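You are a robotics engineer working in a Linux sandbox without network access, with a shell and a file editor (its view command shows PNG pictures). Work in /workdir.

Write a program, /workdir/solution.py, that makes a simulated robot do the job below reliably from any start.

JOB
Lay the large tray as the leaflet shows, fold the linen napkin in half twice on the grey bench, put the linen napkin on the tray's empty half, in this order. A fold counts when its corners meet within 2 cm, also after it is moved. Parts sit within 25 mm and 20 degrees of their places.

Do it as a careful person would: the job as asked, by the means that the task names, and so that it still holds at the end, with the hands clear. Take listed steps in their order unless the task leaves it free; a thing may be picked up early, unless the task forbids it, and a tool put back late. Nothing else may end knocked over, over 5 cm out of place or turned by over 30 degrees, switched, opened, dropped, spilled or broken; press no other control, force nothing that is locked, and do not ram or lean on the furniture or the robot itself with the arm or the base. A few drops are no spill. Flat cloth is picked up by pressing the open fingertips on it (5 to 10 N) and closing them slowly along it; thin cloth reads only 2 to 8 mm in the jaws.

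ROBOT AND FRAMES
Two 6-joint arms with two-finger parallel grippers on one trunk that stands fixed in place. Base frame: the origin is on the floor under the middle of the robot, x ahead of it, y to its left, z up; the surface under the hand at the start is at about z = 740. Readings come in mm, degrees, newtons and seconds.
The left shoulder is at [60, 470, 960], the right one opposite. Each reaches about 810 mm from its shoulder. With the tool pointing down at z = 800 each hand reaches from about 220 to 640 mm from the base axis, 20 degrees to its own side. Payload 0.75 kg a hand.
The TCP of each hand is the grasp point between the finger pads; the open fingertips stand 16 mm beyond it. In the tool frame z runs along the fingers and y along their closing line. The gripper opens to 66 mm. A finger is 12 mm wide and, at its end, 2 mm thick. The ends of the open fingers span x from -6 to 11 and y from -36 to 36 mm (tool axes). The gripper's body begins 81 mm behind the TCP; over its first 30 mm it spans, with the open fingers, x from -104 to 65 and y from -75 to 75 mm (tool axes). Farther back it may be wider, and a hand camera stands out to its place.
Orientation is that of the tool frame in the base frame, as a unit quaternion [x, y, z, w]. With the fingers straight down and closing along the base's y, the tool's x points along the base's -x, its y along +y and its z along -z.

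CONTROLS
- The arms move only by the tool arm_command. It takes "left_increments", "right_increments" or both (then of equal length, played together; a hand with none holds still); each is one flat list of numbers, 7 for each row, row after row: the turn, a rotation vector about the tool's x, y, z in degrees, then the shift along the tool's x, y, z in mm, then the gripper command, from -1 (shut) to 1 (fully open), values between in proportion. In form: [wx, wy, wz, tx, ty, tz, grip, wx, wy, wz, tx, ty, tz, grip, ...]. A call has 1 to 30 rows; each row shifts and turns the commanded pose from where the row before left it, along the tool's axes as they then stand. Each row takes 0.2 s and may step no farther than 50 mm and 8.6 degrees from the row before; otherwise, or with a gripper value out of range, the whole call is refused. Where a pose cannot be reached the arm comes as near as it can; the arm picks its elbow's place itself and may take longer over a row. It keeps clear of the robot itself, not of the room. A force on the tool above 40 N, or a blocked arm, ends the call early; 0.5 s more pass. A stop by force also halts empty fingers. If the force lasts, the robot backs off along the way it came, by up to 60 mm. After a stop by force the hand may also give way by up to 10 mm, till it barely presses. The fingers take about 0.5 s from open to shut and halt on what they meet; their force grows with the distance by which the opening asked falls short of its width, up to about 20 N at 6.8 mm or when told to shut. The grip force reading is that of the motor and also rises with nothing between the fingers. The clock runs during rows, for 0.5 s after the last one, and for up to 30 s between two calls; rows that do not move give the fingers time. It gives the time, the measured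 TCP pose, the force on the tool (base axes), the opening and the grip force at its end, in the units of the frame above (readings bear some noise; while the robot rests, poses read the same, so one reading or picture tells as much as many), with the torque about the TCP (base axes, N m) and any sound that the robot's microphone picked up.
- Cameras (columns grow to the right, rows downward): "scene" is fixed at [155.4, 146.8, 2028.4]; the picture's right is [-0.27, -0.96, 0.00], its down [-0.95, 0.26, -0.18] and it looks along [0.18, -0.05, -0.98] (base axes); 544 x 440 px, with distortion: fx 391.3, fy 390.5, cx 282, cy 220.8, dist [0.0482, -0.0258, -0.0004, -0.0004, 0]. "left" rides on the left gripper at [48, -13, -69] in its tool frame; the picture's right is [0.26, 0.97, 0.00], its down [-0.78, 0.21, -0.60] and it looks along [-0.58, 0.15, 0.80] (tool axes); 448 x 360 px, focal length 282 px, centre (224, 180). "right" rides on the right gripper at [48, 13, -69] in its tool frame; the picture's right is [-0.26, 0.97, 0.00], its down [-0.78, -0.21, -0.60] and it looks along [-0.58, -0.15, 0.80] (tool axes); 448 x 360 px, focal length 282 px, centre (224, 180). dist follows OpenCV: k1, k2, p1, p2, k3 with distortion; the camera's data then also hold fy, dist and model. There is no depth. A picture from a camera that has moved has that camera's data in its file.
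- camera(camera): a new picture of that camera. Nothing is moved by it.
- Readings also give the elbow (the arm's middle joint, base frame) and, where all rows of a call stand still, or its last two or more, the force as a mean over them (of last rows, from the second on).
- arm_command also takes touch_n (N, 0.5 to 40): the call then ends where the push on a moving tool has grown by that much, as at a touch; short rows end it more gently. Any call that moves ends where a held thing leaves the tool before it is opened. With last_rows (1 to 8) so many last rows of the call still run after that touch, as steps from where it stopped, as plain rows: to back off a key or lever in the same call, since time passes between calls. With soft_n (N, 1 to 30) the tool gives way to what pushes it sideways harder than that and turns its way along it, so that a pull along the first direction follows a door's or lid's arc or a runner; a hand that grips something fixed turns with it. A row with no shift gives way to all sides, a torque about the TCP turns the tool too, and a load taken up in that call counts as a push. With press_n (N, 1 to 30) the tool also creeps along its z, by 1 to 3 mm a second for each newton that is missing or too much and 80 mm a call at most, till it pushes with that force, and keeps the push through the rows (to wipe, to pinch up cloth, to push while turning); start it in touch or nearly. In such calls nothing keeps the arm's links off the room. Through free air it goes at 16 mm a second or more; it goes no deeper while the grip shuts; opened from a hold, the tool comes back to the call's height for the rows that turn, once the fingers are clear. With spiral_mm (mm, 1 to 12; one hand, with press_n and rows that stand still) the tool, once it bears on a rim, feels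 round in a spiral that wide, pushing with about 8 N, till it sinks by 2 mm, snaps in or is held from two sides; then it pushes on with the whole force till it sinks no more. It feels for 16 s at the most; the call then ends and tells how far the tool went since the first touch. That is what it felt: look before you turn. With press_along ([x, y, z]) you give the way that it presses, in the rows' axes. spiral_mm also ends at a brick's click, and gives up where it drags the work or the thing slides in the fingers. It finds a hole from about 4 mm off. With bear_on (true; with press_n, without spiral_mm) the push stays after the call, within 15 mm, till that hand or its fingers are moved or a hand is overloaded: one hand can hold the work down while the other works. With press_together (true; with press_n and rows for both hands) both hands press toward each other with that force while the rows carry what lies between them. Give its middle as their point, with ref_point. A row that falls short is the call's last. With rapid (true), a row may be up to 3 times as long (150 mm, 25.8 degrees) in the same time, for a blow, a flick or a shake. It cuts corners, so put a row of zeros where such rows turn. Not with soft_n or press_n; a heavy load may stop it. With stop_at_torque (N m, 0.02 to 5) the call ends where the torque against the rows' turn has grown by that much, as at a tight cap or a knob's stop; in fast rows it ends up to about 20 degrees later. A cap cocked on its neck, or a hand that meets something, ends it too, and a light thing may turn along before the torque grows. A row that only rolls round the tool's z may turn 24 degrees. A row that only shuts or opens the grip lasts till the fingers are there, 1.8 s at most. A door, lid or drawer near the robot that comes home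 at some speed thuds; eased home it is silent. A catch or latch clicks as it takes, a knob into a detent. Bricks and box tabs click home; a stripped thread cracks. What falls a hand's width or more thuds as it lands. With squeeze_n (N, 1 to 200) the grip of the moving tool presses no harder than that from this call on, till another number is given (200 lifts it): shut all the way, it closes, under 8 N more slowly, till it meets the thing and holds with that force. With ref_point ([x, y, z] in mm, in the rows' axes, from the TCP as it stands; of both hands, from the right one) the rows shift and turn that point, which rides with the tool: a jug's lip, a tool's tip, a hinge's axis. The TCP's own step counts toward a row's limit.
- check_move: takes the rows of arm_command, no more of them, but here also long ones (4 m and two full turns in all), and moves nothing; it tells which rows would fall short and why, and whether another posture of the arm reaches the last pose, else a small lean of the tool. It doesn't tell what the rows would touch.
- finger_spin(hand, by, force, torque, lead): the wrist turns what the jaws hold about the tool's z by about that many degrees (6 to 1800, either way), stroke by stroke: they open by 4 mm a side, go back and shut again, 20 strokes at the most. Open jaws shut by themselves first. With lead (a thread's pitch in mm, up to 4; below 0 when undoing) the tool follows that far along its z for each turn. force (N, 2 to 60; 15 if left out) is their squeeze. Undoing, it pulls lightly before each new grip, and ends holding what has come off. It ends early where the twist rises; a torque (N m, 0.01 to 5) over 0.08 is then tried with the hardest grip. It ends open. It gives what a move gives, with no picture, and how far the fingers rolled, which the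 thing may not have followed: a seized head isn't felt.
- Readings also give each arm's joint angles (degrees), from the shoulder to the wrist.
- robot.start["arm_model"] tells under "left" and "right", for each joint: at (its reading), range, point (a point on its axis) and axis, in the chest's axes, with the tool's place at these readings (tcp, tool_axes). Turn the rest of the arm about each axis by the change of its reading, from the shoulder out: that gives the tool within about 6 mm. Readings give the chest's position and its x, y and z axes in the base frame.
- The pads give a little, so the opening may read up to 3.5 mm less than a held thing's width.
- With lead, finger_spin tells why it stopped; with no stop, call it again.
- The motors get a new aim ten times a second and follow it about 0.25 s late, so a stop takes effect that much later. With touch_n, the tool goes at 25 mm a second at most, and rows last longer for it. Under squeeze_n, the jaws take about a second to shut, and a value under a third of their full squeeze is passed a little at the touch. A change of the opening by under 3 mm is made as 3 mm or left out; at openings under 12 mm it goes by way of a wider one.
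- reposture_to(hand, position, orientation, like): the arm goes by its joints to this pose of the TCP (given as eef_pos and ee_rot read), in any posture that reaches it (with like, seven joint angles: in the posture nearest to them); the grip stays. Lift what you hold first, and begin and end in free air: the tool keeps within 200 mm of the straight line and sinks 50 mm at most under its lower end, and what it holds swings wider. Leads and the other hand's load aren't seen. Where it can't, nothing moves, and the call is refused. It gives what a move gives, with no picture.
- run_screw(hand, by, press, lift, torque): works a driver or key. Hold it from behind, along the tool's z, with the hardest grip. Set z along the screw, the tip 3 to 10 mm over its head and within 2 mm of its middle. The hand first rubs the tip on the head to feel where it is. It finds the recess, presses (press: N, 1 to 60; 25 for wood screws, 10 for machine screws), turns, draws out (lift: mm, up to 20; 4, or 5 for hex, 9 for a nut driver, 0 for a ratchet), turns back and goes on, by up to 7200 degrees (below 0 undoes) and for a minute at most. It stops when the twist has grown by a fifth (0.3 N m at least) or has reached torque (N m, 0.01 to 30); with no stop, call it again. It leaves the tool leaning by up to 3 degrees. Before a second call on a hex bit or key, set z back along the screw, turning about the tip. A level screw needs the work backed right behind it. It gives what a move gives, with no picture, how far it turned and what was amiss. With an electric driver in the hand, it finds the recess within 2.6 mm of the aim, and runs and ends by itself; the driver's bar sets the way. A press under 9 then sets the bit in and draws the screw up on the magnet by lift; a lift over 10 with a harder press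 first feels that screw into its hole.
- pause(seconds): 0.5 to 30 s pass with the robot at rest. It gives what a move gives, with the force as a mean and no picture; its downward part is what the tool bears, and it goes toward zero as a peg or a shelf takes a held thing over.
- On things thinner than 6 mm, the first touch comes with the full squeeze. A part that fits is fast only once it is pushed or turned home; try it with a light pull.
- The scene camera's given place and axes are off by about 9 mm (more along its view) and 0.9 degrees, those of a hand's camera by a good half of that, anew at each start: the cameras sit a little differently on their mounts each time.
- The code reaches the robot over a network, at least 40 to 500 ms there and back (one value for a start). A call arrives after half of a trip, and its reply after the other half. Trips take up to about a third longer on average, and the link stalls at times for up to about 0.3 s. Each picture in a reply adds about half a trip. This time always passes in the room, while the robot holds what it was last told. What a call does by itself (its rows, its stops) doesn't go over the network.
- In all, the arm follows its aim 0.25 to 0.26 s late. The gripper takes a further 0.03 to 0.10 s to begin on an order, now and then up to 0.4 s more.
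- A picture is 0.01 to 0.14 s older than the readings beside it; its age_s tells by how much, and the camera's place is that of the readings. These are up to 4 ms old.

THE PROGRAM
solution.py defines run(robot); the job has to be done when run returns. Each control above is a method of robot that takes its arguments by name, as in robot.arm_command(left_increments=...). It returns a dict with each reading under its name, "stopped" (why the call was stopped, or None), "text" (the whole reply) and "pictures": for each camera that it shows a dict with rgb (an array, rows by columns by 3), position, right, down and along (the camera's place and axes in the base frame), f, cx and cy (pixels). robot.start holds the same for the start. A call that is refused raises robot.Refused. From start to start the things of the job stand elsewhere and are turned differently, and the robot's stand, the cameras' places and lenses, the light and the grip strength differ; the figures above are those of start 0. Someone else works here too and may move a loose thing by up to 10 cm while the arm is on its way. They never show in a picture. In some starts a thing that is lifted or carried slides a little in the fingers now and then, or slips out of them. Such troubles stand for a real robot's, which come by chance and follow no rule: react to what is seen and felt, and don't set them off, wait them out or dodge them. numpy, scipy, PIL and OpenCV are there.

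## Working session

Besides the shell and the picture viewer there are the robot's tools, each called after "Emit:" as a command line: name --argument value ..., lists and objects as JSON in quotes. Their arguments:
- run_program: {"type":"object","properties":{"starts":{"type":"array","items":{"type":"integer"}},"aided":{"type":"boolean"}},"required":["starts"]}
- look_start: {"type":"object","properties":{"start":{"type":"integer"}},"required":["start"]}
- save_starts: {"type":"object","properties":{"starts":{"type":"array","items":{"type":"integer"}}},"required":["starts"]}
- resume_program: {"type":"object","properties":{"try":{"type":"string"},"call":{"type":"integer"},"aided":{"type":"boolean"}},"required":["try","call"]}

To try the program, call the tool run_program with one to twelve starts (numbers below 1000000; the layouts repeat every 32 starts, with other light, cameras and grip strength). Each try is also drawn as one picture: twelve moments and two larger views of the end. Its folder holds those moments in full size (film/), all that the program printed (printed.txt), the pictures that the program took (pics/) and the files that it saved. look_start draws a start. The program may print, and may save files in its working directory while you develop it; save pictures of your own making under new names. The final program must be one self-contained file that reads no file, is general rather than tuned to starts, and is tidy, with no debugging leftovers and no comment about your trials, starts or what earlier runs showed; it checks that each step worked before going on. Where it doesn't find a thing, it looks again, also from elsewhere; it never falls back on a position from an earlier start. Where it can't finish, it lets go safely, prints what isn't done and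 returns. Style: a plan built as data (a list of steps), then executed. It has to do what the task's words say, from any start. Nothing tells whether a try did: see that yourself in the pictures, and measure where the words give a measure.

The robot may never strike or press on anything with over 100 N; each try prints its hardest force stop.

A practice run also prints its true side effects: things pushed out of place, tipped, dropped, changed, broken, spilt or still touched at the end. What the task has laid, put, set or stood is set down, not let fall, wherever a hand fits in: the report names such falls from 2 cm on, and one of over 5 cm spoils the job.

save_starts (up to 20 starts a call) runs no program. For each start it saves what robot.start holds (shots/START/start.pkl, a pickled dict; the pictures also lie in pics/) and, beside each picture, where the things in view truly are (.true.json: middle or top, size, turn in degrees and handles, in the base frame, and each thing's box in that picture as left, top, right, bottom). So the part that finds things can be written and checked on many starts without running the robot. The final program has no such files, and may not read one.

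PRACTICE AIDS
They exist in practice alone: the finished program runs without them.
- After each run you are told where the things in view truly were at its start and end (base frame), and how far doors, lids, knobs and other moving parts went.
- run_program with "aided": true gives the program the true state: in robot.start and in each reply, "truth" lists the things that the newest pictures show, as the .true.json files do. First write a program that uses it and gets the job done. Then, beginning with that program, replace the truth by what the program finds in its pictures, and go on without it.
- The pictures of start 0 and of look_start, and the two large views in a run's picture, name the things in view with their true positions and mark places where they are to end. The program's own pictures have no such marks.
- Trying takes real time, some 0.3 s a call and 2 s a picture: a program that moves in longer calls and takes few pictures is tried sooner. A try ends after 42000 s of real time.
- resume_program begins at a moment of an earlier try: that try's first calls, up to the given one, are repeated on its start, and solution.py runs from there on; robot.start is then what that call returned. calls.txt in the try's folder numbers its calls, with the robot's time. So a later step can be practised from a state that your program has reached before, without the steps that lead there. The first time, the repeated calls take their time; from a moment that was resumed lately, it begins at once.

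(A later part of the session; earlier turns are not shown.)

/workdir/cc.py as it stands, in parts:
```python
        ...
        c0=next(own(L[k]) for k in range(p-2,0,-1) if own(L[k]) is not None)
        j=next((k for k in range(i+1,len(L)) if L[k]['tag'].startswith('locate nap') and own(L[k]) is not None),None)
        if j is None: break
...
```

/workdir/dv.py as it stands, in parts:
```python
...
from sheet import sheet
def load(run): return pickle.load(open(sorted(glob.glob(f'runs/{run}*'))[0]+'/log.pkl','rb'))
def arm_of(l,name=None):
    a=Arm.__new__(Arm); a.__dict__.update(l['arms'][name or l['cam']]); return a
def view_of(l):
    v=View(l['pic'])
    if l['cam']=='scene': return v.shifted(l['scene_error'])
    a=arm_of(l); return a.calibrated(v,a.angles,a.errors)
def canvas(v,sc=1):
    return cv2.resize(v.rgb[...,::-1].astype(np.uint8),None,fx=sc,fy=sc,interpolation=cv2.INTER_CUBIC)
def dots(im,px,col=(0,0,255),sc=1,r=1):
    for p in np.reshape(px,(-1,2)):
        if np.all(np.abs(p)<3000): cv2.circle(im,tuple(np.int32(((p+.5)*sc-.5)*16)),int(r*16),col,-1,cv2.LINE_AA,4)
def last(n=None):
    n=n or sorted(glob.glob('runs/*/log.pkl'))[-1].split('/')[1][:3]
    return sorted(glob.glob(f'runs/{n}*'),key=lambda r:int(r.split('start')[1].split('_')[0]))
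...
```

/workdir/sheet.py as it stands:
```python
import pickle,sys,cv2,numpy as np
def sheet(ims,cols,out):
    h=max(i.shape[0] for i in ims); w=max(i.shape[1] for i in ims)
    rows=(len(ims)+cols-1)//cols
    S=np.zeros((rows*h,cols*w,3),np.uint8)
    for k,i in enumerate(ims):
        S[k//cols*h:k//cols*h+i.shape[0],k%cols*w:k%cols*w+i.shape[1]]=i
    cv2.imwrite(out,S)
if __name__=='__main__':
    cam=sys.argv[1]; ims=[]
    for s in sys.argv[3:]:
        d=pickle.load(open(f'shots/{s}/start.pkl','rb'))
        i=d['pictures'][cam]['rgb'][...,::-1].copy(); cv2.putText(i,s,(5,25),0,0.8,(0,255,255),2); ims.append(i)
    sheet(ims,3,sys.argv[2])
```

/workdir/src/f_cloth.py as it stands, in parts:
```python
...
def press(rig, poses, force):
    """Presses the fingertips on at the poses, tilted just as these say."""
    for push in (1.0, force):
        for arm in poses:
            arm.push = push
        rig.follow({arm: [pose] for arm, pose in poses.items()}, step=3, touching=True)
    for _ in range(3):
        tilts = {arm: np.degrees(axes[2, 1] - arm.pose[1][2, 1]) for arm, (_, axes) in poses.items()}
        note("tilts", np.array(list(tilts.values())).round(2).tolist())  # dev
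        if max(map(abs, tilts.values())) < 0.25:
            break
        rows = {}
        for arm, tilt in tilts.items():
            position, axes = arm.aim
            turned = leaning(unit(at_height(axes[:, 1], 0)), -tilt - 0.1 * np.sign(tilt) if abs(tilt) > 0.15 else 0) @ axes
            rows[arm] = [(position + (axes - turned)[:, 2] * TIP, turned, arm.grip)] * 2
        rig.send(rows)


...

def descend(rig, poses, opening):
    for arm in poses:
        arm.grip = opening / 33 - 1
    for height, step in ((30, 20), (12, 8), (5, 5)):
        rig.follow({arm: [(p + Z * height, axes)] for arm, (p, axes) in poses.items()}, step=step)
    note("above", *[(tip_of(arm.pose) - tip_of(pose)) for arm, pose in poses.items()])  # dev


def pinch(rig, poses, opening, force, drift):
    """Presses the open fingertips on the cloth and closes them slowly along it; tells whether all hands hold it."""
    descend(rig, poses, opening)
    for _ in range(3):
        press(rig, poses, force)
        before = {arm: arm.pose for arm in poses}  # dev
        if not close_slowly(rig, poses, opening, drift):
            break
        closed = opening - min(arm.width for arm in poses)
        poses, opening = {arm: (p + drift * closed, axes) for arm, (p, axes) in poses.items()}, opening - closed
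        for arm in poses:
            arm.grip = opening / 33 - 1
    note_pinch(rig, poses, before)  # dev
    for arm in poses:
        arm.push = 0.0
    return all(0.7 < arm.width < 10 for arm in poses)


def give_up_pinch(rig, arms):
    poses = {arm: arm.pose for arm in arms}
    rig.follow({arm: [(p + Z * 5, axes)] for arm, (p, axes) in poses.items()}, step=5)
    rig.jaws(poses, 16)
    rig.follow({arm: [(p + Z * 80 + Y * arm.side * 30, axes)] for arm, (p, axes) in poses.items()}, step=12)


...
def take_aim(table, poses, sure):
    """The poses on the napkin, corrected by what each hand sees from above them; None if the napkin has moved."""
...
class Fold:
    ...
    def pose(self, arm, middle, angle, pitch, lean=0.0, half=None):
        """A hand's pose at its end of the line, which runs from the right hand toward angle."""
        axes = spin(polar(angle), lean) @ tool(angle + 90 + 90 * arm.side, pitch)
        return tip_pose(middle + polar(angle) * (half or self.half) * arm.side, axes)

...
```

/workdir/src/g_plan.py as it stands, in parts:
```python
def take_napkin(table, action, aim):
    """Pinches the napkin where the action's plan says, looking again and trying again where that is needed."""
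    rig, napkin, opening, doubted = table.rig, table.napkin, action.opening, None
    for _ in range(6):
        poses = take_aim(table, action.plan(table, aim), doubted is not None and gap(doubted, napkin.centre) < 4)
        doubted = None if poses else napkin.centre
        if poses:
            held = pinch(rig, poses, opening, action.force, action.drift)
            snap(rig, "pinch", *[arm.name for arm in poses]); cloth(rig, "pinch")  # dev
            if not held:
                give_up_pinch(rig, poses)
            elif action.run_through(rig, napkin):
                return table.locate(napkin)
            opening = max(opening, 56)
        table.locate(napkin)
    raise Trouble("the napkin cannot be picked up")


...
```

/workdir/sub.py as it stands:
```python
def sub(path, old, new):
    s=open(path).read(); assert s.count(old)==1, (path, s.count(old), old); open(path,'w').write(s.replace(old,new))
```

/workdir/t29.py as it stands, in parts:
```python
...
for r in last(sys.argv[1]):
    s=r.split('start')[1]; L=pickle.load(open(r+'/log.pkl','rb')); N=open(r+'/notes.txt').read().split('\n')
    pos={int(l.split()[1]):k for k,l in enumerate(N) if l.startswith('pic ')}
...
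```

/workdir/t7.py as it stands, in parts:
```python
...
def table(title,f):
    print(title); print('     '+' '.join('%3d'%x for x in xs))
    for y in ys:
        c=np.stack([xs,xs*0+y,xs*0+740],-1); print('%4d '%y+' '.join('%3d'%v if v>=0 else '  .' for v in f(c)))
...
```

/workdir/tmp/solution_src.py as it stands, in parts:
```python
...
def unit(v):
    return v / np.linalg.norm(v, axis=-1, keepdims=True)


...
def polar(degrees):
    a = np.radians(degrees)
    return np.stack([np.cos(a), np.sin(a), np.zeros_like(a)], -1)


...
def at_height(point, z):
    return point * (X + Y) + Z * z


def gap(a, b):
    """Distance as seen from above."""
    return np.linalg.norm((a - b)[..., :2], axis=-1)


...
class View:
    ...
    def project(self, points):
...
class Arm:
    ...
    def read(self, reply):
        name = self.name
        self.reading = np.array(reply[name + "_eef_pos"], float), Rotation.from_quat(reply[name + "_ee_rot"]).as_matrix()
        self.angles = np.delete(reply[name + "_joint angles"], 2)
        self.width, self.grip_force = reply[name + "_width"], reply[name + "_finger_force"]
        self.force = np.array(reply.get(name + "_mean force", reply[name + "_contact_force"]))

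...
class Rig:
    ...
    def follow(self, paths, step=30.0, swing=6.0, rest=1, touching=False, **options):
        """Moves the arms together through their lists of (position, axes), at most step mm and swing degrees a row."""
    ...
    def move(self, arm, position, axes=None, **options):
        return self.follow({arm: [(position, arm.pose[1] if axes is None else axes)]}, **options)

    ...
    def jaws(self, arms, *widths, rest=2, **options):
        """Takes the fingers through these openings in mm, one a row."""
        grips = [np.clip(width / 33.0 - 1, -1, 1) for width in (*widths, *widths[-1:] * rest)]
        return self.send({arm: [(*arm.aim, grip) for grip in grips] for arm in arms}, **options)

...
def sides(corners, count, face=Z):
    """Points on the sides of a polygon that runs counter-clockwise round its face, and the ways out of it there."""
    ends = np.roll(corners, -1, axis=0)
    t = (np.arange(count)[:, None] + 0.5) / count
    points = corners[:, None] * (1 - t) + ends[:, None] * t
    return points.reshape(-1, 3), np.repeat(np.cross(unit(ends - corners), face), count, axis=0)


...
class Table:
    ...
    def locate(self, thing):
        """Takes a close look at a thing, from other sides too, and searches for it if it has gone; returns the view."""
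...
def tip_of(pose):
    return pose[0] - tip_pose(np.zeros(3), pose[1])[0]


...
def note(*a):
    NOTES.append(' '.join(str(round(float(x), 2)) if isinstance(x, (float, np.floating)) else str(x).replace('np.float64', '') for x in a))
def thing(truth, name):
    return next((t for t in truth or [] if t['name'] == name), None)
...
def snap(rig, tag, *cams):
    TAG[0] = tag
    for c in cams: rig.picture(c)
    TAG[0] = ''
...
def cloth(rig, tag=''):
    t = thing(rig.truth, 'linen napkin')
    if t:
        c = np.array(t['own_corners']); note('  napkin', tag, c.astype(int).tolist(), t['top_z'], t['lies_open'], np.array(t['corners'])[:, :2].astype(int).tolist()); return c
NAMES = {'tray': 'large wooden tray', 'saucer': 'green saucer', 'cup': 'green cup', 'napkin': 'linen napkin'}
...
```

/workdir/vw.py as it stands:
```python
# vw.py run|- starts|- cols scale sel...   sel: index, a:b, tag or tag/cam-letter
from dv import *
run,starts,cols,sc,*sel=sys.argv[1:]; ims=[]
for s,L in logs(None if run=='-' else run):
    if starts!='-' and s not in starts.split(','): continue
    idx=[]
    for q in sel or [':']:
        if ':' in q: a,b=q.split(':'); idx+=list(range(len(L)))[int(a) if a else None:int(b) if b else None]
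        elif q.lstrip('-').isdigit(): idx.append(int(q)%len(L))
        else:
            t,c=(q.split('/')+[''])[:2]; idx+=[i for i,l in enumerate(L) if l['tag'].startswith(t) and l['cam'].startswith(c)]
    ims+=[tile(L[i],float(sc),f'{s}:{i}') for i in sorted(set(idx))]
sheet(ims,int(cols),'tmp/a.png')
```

View /workdir/tmp/a.png

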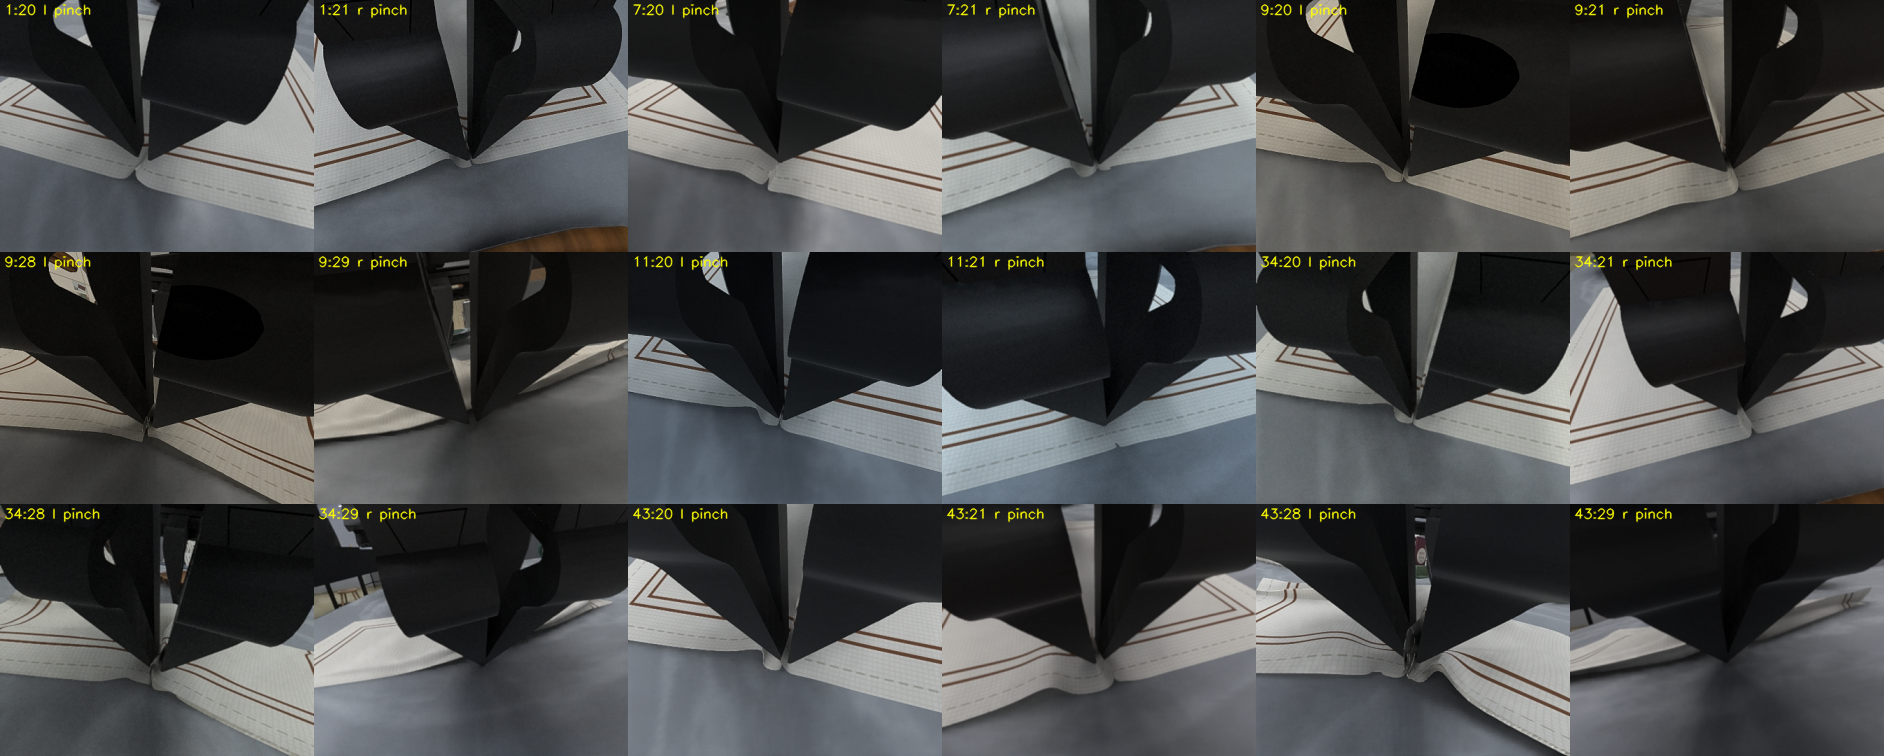

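```bash
cd /workdir && cat > t30.py <<'EOF'
# strip before fold 2: fitted corners, true outline, pinch tips
from dv import *
import json
ims=[]
for run in sys.argv[1].split(','):
  for r in last(run):
    s=r.split('start')[1]
    if len(sys.argv)>2 and s not in sys.argv[2].split(','): continue
    L=pickle.load(open(r+'/log.pkl','rb')); N=open(r+'/notes.txt').read().split('\n')
    pos={int(l.split()[1]):k for k,l in enumerate(N) if l.startswith('pic ')}
    pin=[i for i,l in enumerate(L) if l['tag']=='pinch']
    if len(pin)<4: continue
    i=max(k for k in range(pin[2]) if L[k]['tag'].startswith('locate nap')); l=L[i]; v=view_of(l)
    c=A(json.loads([x for x in N[:pos[pin[2]]] if x.startswith('corners')][-1][8:].split(']] ')[0]+']]')); c=np.c_[c,np.full(4,741.5)]
    t=thing(l['truth'],'linen napkin'); own=A(t['own_corners']); o=A(t['corners'])
    tips=A([tip_of(arm_of(L[pin[3]],n).pose) for n in ('left','right')])
    n=unit(at_height(c[0]+c[1]-c[2]-c[3],0)); m=c[:2].mean(0); edge=((own-m)@n)
    print(run,s,'fit width',gap(c[0],c[3]).round(),gap(c[1],c[2]).round(),'own',edge.round().astype(int).tolist(),'outline',np.sort((o-m)@n).round().astype(int).tolist(),'tips',((tips-m)@n).round().tolist(),'top',t['top_z']-740,'open',t['lies_open'],'w',[arm_of(L[pin[3]],n).width for n in ('left','right')])
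    im=canvas(v,1); dots(im,v.project(sides(c,12)[0]),(255,0,0),1,1); dots(im,v.project(tips),(0,0,255),1,2.5); dots(im,v.project(own),(0,200,0),1,2)
    im=cv2.rotate(im,cv2.ROTATE_180); cv2.putText(im,s,(4,14),0,0.5,(0,255,255),1); ims.append(im)
sheet(ims[-8:],4,'tmp/a.png')
EOF
python3 t30.py 030,031,032
```

```text
030 12 fit width 121.0 113.0 own [-4, -5, -9, -2] outline [-129, -122, -5, -2] tips [-13.0, -106.0] top 18.0 open 0.44 w [3.1, 2.1]
030 13 fit width 124.0 121.0 own [1, -2, 0, 0] outline [-124, -122, -2, 0] tips [-14.0, -109.0] top 12.0 open 0.47 w [1.8, 1.8]
030 14 fit width 112.0 116.0 own [-14, 5, -4, -25] outline [-129, -121, -14, 5] tips [-13.0, -107.0] top 17.0 open 0.44 w [2.0, 3.5]
030 15 fit width 114.0 122.0 own [-11, 3, 5, -12] outline [-127, -119, -11, 5] tips [-15.0, -107.0] top 15.0 open 0.45 w [2.0, 2.1]
030 32 fit width 121.0 120.0 own [-10, 2, 2, -12] outline [-131, -123, -10, 2] tips [-14.0, -108.0] top 19.0 open 0.46 w [1.9, 1.9]
030 33 fit width 128.0 125.0 own [-6, -4, -2, 0] outline [-128, -125, -2, 0] tips [-13.0, -107.0] top 16.0 open 0.48 w [2.0, 3.8]
030 34 fit width 118.0 118.0 own [-4, -1, 2, -2] outline [-122, -112, -4, 2] tips [-14.0, -108.0] top 13.0 open 0.45 w [2.3, 2.0]
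030 35 fit width 114.0 118.0 own [-9, 2, -6, -11] outline [-127, -121, -9, 2] tips [-15.0, -109.0] top 12.0 open 0.45 w [5.1, 2.1]
030 36 fit width 124.0 117.0 own [-7, -6, -11, -4] outline [-129, -123, -7, -6] tips [-13.0, -109.0] top 15.0 open 0.46 w [4.3, 2.0]
030 37 fit width 118.0 121.0 own [-3, 2, 8, -4] outline [-123, -113, -3, 8] tips [-14.0, -110.0] top 21.0 open 0.46 w [1.7, 2.0]
031 40 fit width 121.0 119.0 own [-2, 2, -3, 1] outline [-123, -119, -2, 2] tips [-13.0, -106.0] top 13.0 open 0.46 w [3.9, 2.0]
031 41 fit width 123.0 121.0 own [-2, 2, 3, -8] outline [-128, -120, -2, 3] tips [-17.0, -110.0] top 15.0 open 0.47 w [3.7, 2.8]
031 42 fit width 114.0 119.0 own [-9, 2, 8, -8] outline [-127, -120, -9, 8] tips [-13.0, -108.0] top 17.0 open 0.45 w [1.9, 3.6]
031 43 fit width 120.0 116.0 own [-4, -3, -3, -45] outline [-123, -119, -4, -3] tips [-23.0, -106.0] top 16.0 open 0.44 w [2.0, 2.2]
031 45 fit width 121.0 119.0 own [0, 0, -2, -1] outline [-124, -122, 0, 0] tips [-18.0, -109.0] top 13.0 open 0.46 w [2.0, 2.2]
031 46 fit width 111.0 118.0 own [-9, 3, 2, -12] outline [-123, -121, -9, 2] tips [-16.0, -112.0] top 15.0 open 0.44 w [1.9, 1.9]
031 65 fit width 117.0 122.0 own [-5, -5, -10, -10] outline [-125, -122, -10, -5] tips [-13.0, -107.0] top 16.0 open 0.45 w [2.0, 2.0]
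031 67 fit width 115.0 115.0 own [-7, 2, 2, -9] outline [-123, -118, -7, 2] tips [-15.0, -112.0] top 11.0 open 0.44 w [2.9, 3.6]
031 70 fit width 126.0 122.0 own [-6, -7, -5, -2] outline [-130, -122, -5, -2] tips [-16.0, -114.0] top 12.0 open 0.47 w [2.0, 2.0]
031 71 fit width 123.0 120.0 own [2, 3, -1, 3] outline [-122, -120, 3, 3] tips [-18.0, -110.0] top 13.0 open 0.47 w [3.6, 4.0]
032 0 fit width 120.0 122.0 own [-4, -1, -7, -1] outline [-126, -126, -1, -1] tips [-17.0, -109.0] top 9.0 open 0.46 w [5.4, 4.8]
032 2 fit width 121.0 123.0 own [-4, 2, 1, -9] outline [-128, -122, -4, 2] tips [-19.0, -112.0] top 12.0 open 0.46 w [2.0, 2.2]
032 3 fit width 130.0 121.0 own [-8, -5, 4, -9] outline [-128, -114, -9, 4] tips [-12.0, -108.0] top 13.0 open 0.47 w [2.0, 2.0]
032 4 fit width 120.0 111.0 own [-4, -9, -12, -5] outline [-130, -113, -9, -4] tips [-15.0, -110.0] top 12.0 open 0.43 w [1.7, 2.0]
032 5 fit width 117.0 124.0 own [1, 1, 5, -2] outline [-121, -121, 1, 5] tips [-15.0, -112.0] top 13.0 open 0.46 w [1.8, 2.2]
032 9 fit width 109.0 115.0 own [-8, 7, 3, -17] outline [-123, -112, -8, 7] tips [-11.0, -112.0] top 13.0 open 0.43 w [2.3, 3.0]
032 15 fit width 112.0 122.0 own [-9, 2, 3, -8] outline [-127, -119, -9, 3] tips [-12.0, -111.0] top 15.0 open 0.45 w [2.0, 2.8]
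032 34 fit width 98.0 123.0 own [-8, 5, 6, -8] outline [-116, -112, -8, 6] tips [-15.0, -113.0] top 14.0 open 0.42 w [2.7, 0.0]
032 43 fit width 94.0 116.0 own [-9, 8, 6, -8] outline [-115, -114, -9, 6] tips [-14.0, -114.0] top 18.0 open 0.42 w [2.0, 0.0]
```

View /workdir/tmp/a.png

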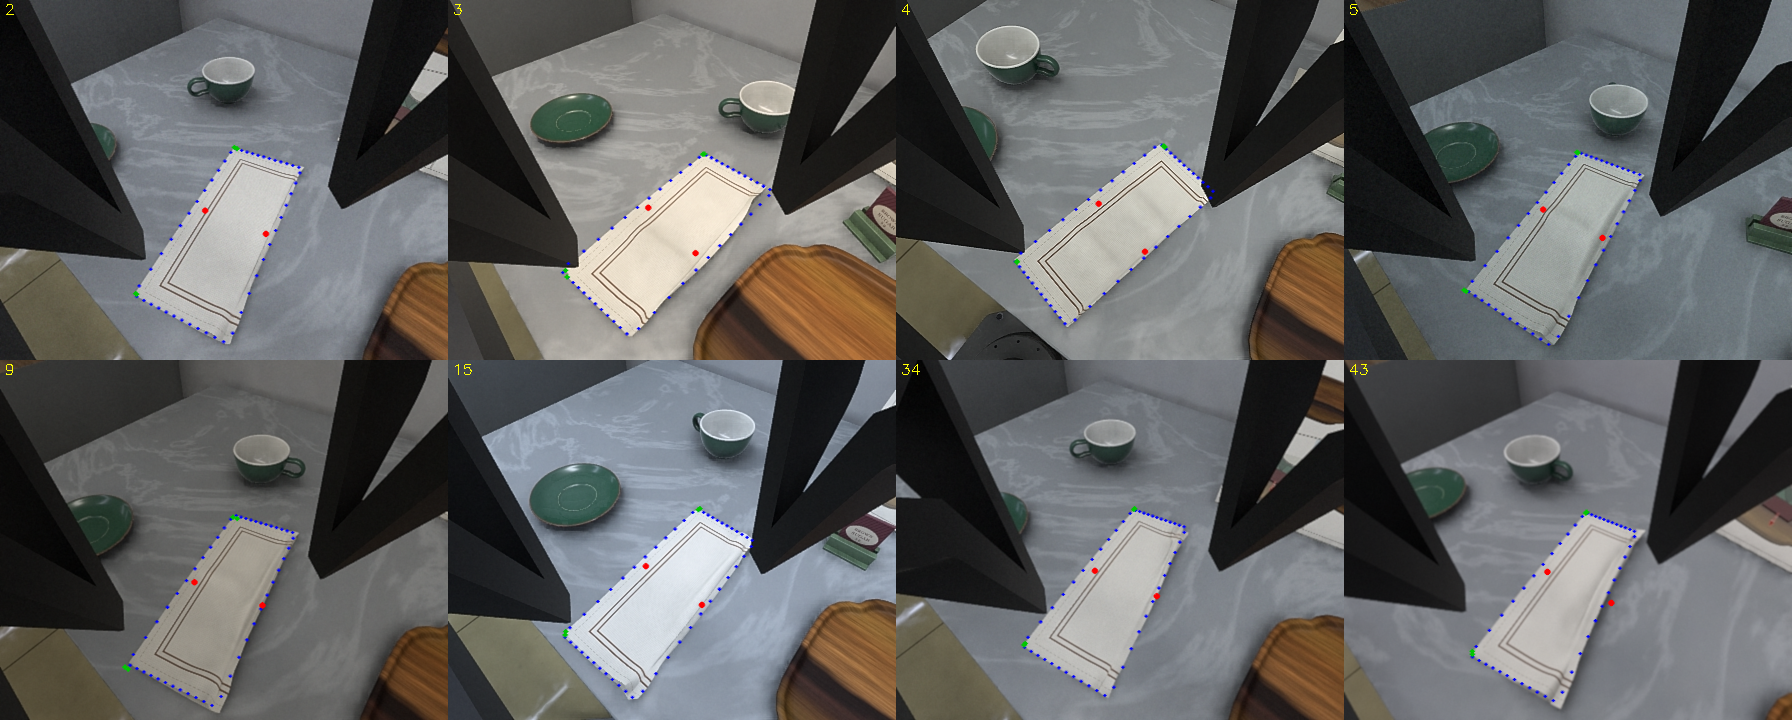

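```bash
cd /workdir && python3 ca.py 032 biases depth; python3 vw.py 032 2,3,4 5 0.85 tips slid; grep -E "napkin (seen|pinch|drawn)|option taken|RESULT carry|^corners" runs/032_start3/notes.txt | tail -9 | cut -c1-220
```

```text
  0 biases:(4.2,2.4),depth:10 | F1 lean 10,-20 w-1 L[3, -1] R[-6, -2] h9 o0.46 | F2 75>105 w[5.4, 4.8] lv[0.1, 0.2] asym -8 [-3,1] [-5,3] [0,-2] h17 = 7 | C 7>7>8
  1 biases:(4.8,2.8),depth:13
  2 biases:(-0.5,-0.3),depth:10 | F1 lean -30,30 w1 L[5, 0] R[1, 0] h12 o0.46 | F2 105>90 w[2.0, 2.2] lv[0.5, -0.2] asym -7 [-8,13] [0,11] [6,7] h17 = 15 | C 10>10>10
  3 biases:(4.8,2.8),depth:13 | F1 lean -20,20 w1 L[1, -3] R[-10, -4] h13 o0.47 | F2 92>75 w[2.0, 2.0] lv[-0.6, 0.2] asym 0 [-13,12] [-15,-11] [-14,1] h22 = 23 | C 22>28>27
  4 biases:(4.8,2.8),depth:10 | F1 lean 20,-20 w-1 L[-1, 1] R[-3, 1] h12 o0.43 | F2 76>90 w[1.7, 2.0] lv[-0.2, -0.2] asym -5 [-7,3] [-11,3] [-10,6] h16 = 12 | C 6>6>4
  5 biases:(-0.5,-0.3),depth:10 | F1 lean -20,30 w1 L[2, 0] R[-4, 0] h13 o0.46 | F2 104>75 w[1.8, 2.2] lv[-0.6, -0.7] asym -4 [-4,5] [1,-1] [4,1] h20 = 9 | C 11>10>10
  7 biases:(4.2,2.4),depth:10
  9 biases:(4.8,2.8),depth:10 | F1 lean -30,30 w1 L[8, 0] R[4, 0] h13 o0.43
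 11 biases:(-0.5,-0.3),depth:10
 15 biases:(-0.5,-0.3),depth:13 | F1 lean -30,20 w1 L[-1, 3] R[0, 3] h15 o0.45 | F2 93>90 w[2.0, 2.8] lv[-0.2, -0.0] asym -10 [6,-4] [0,0] [3,1] h19 = 7 | C 5>6>6
 34 biases:(4.8,2.8),depth:10 | F1 lean -30,30 w1 L[-1, 2] R[-1, 2] h14 o0.42
 43 biases:(-0.5,-0.3),depth:10 | F1 lean -30,30 w1 L[-1, 2] R[2, 3] h18 o0.42
option taken right 4.37 -26.36
corners [[501.6, 173.0], [378.0, 184.1], [349.9, 77.7], [476.8, 44.0]] [20 19 14 20]
  napkin seen [[386, 192, 742], [386, 171, 743], [386, 182, 744], [378, 186, 740]] 761.0 0.2 [[351, 78], [467, 38], [494, 165], [386, 192]]
option taken right 3.82 -25.21
  napkin pinch [[372, 179, 740], [379, 158, 744], [376, 169, 743], [367, 172, 740]] 765.0 0.18 [[358, 61], [457, 41], [485, 163], [372, 179]]
  napkin drawn [[292, -53, 750], [301, -79, 751], [296, -68, 749], [287, -63, 748]] 776.0 0.18 [[292, -53], [301, -173], [407, -155], [404, -45]]
corners [[414.2, -47.2], [292.0, -63.6], [301.3, -191.0], [402.1, -169.9]] [19 16 14 18]
  napkin seen [[296, -56, 750], [308, -80, 753], [300, -71, 749], [291, -67, 748]] 772.0 0.19 [[296, -56], [305, -177], [413, -164], [408, -48]]
RESULT carry [-36.  -32.2   0. ] 9.06
```

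View /workdir/tmp/a.png

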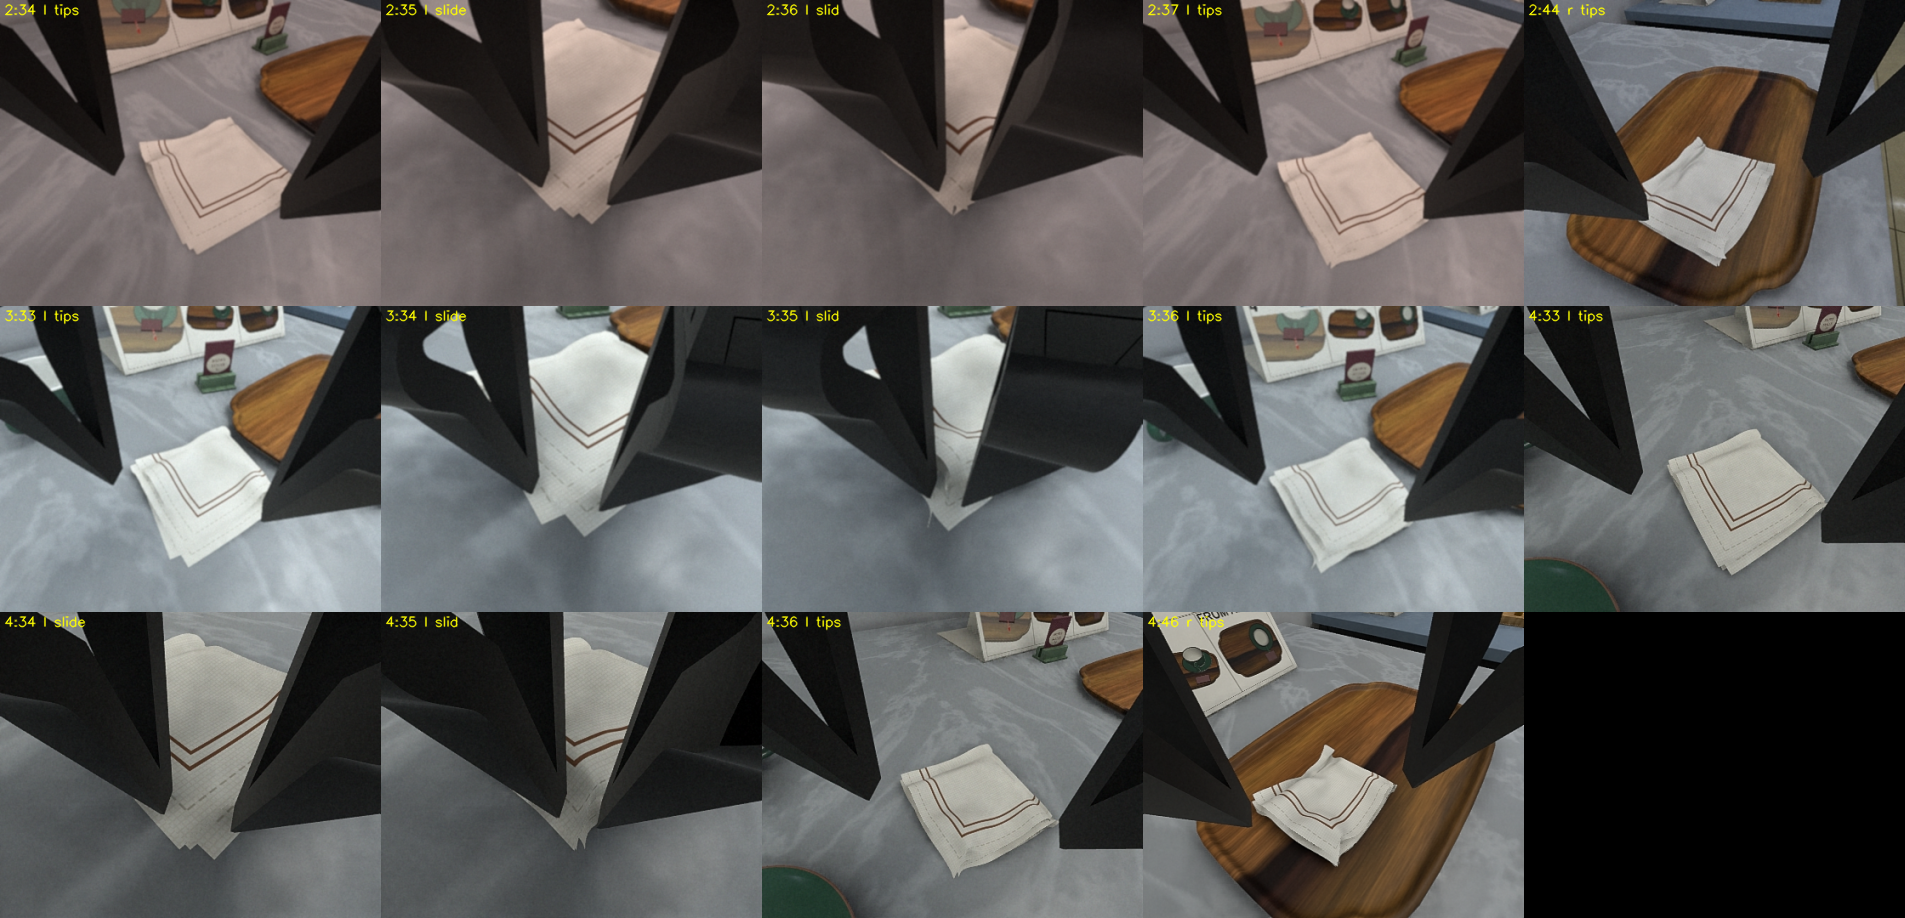

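```bash
cd /workdir
python3 - <<'EOF'
from sub import sub
p='src/f_cloth.py'
sub(p,'''def give_up_pinch(rig, arms):
    poses = {arm: arm.pose for arm in arms}
    rig.follow({arm: [(p + Z * 5, axes)] for arm, (p, axes) in poses.items()}, step=5)
    rig.jaws(poses, 16)
    rig.follow({arm: [(p + Z * 80 + Y * arm.side * 30, axes)] for arm, (p, axes) in poses.items()}, step=12)
''','''def raise_hands(rig, poses, height, step):
    for arm in poses:
        arm.push = 0.0
    return rig.follow({arm: [(p + Z * height, axes)] for arm, (p, axes) in poses.items()}, step=step)


def smooth_out(rig, poses):
    """Lets go of a pinch, then spreads the pressed fingertips to both sides of it so that the cloth lies flat again."""
    raise_hands(rig, poses, 5, 8)
    rig.jaws(poses, 16)
    for _ in range(2):
        raise_hands(rig, poses, 30, 10)
        descend(rig, poses, 32)
        press(rig, poses, 8)
        rig.jaws(poses, *range(38, 67, 4))
        snap(rig, "spread", "right"); cloth(rig, "spread")  # dev
    raise_hands(rig, poses, 40, 10)
    rig.follow({arm: [(p + Z * 90 + Y * arm.side * 30, axes)] for arm, (p, axes) in poses.items()}, step=20)
''')
sub(p,'''        rig.follow({arm: [(p + Z * height, axes)] for arm, (p, axes) in poses.items()}, step=step)
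    note("above"''','''        raise_hands(rig, poses, height, step)
    note("above"''')
sub(p,'''    for arm in poses:
        arm.push = 0.0
    return all(0.7 < arm.width < 10 for arm in poses)''','''    return all(0.7 < arm.width < 10 for arm in poses)''')
s=open(p).read()
a=s.index('def raise_hands'); b=s.index('def smooth_out'); blk=s[a:b]; s=s[:a]+s[b:]; s=s.replace('def descend',blk+'def descend'); s=s.replace('raise_hands','hold_above'); open(p,'w').write(s)
sub('src/g_plan.py','give_up_pinch(rig, poses)','smooth_out(rig, poses)')
EOF
cat > exp.py <<'EOF'
def vary(k): VARIANT.update(k=k % 4)
_make_plan = make_plan
def trial(table, action, following, openings):
    rig, napkin = table.rig, table.napkin
    for opening in openings:
        table.locate(napkin)
        poses = take_aim(table, action.plan(table, following), True)
        before = cloth(rig, 'before')
        held = pinch(rig, poses, opening, action.force, action.drift)
        snap(rig, "pinch", "left", "right"); c = cloth(rig, "pinch"); t = thing(rig.truth, 'linen napkin')
        n = polar(action.angle - 90); u = polar(action.angle); m = before.mean(0); out = []
        for arm in rig.arms:
            mine = ((before - m) @ u * arm.side > 0); far = (before - m) @ n > 0
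            out.append([round(float(((before - c) @ n)[mine & far][0])), round(float(((c - before) @ n)[mine & ~far][0]))])
        w0 = [a.width for a in rig.arms]
        stopped = hold_above(rig, poses, 25, 10)
        if held and not stopped:
            stopped = rig.follow({arm: [(p + Z * 28 + u * arm.side * 4, axes)] for arm, (p, axes) in poses.items()}, step=3, rest=3)
        snap(rig, "lifted", "left", "right")
        note('TRIAL', opening, 'pitch', [action.hands[a][0] for a in rig.arms], 'drawn', out, 'top', t['top_z'] - 740, 'w', w0, [a.width for a in rig.arms], bool(stopped))
        smooth_out(rig, poses)
        c = cloth(rig, 'after'); note('TRIAL flat', gap(c, np.roll(c, 1, 0)).round().tolist(), thing(rig.truth, 'linen napkin')['top_z'] - 740)
def make_plan(table):
    plan = _make_plan(table); first, second = plan[5][2:]
    return plan[:2] + [('trial', trial, first, second, np.roll([44, 48, 52, 56], VARIANT['k']))]
EOF
./mk.sh exp.py; grep -n "push" src/f_cloth.py
```

```text
20:    for push in (1.0, force):
22:            arm.push = push
48:        arm.push = 0.0
313:    arm.push = 0.0
```

```bash
cd /workdir && python3 - <<'EOF'
from sub import sub
p='src/f_cloth.py'
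sub(p,'''    return all(0.7 < arm.width < 10 for arm in poses)''','''    for arm in poses:
        arm.push = 0.0
    return all(0.7 < arm.width < 10 for arm in poses)''')
sub(p,'''    arm.push = 0.0
    rig.move(arm, pose[0] + Z * 40, step=8)''','''    hold_above(rig, {arm: pose}, 40, 8)''')
EOF
./mk.sh exp.py; python3 dry.py 1 | cut -c1-400 | tail -12
```

```text
1 t 240 calls 137 cpu 12
     plan fold [450. -50. 740.] 92.05 to [ 400. -120.  740.] 165.0 [ 12. -30.  10.] [ -4. -30. -20.] ease 9.0 run 145.0
     plan fold [450. -50. 740.] 92.05 to [ 400. -120.  740.] 165.0 [ 12. -30.  10.] [ -4. -30. -20.] ease 9.0 run 145.0
     plan fold [450. -50. 740.] 92.05 to [ 400. -120.  740.] 165.0 [ 12. -30.  10.] [ -4. -30. -20.] ease 9.0 run 145.0
     plan fold [450. -50. 740.] 92.05 to [ 400. -120.  740.] 165.0 [ 12. -30.  10.] [ -4. -30. -20.] ease 9.0 run 145.0
```

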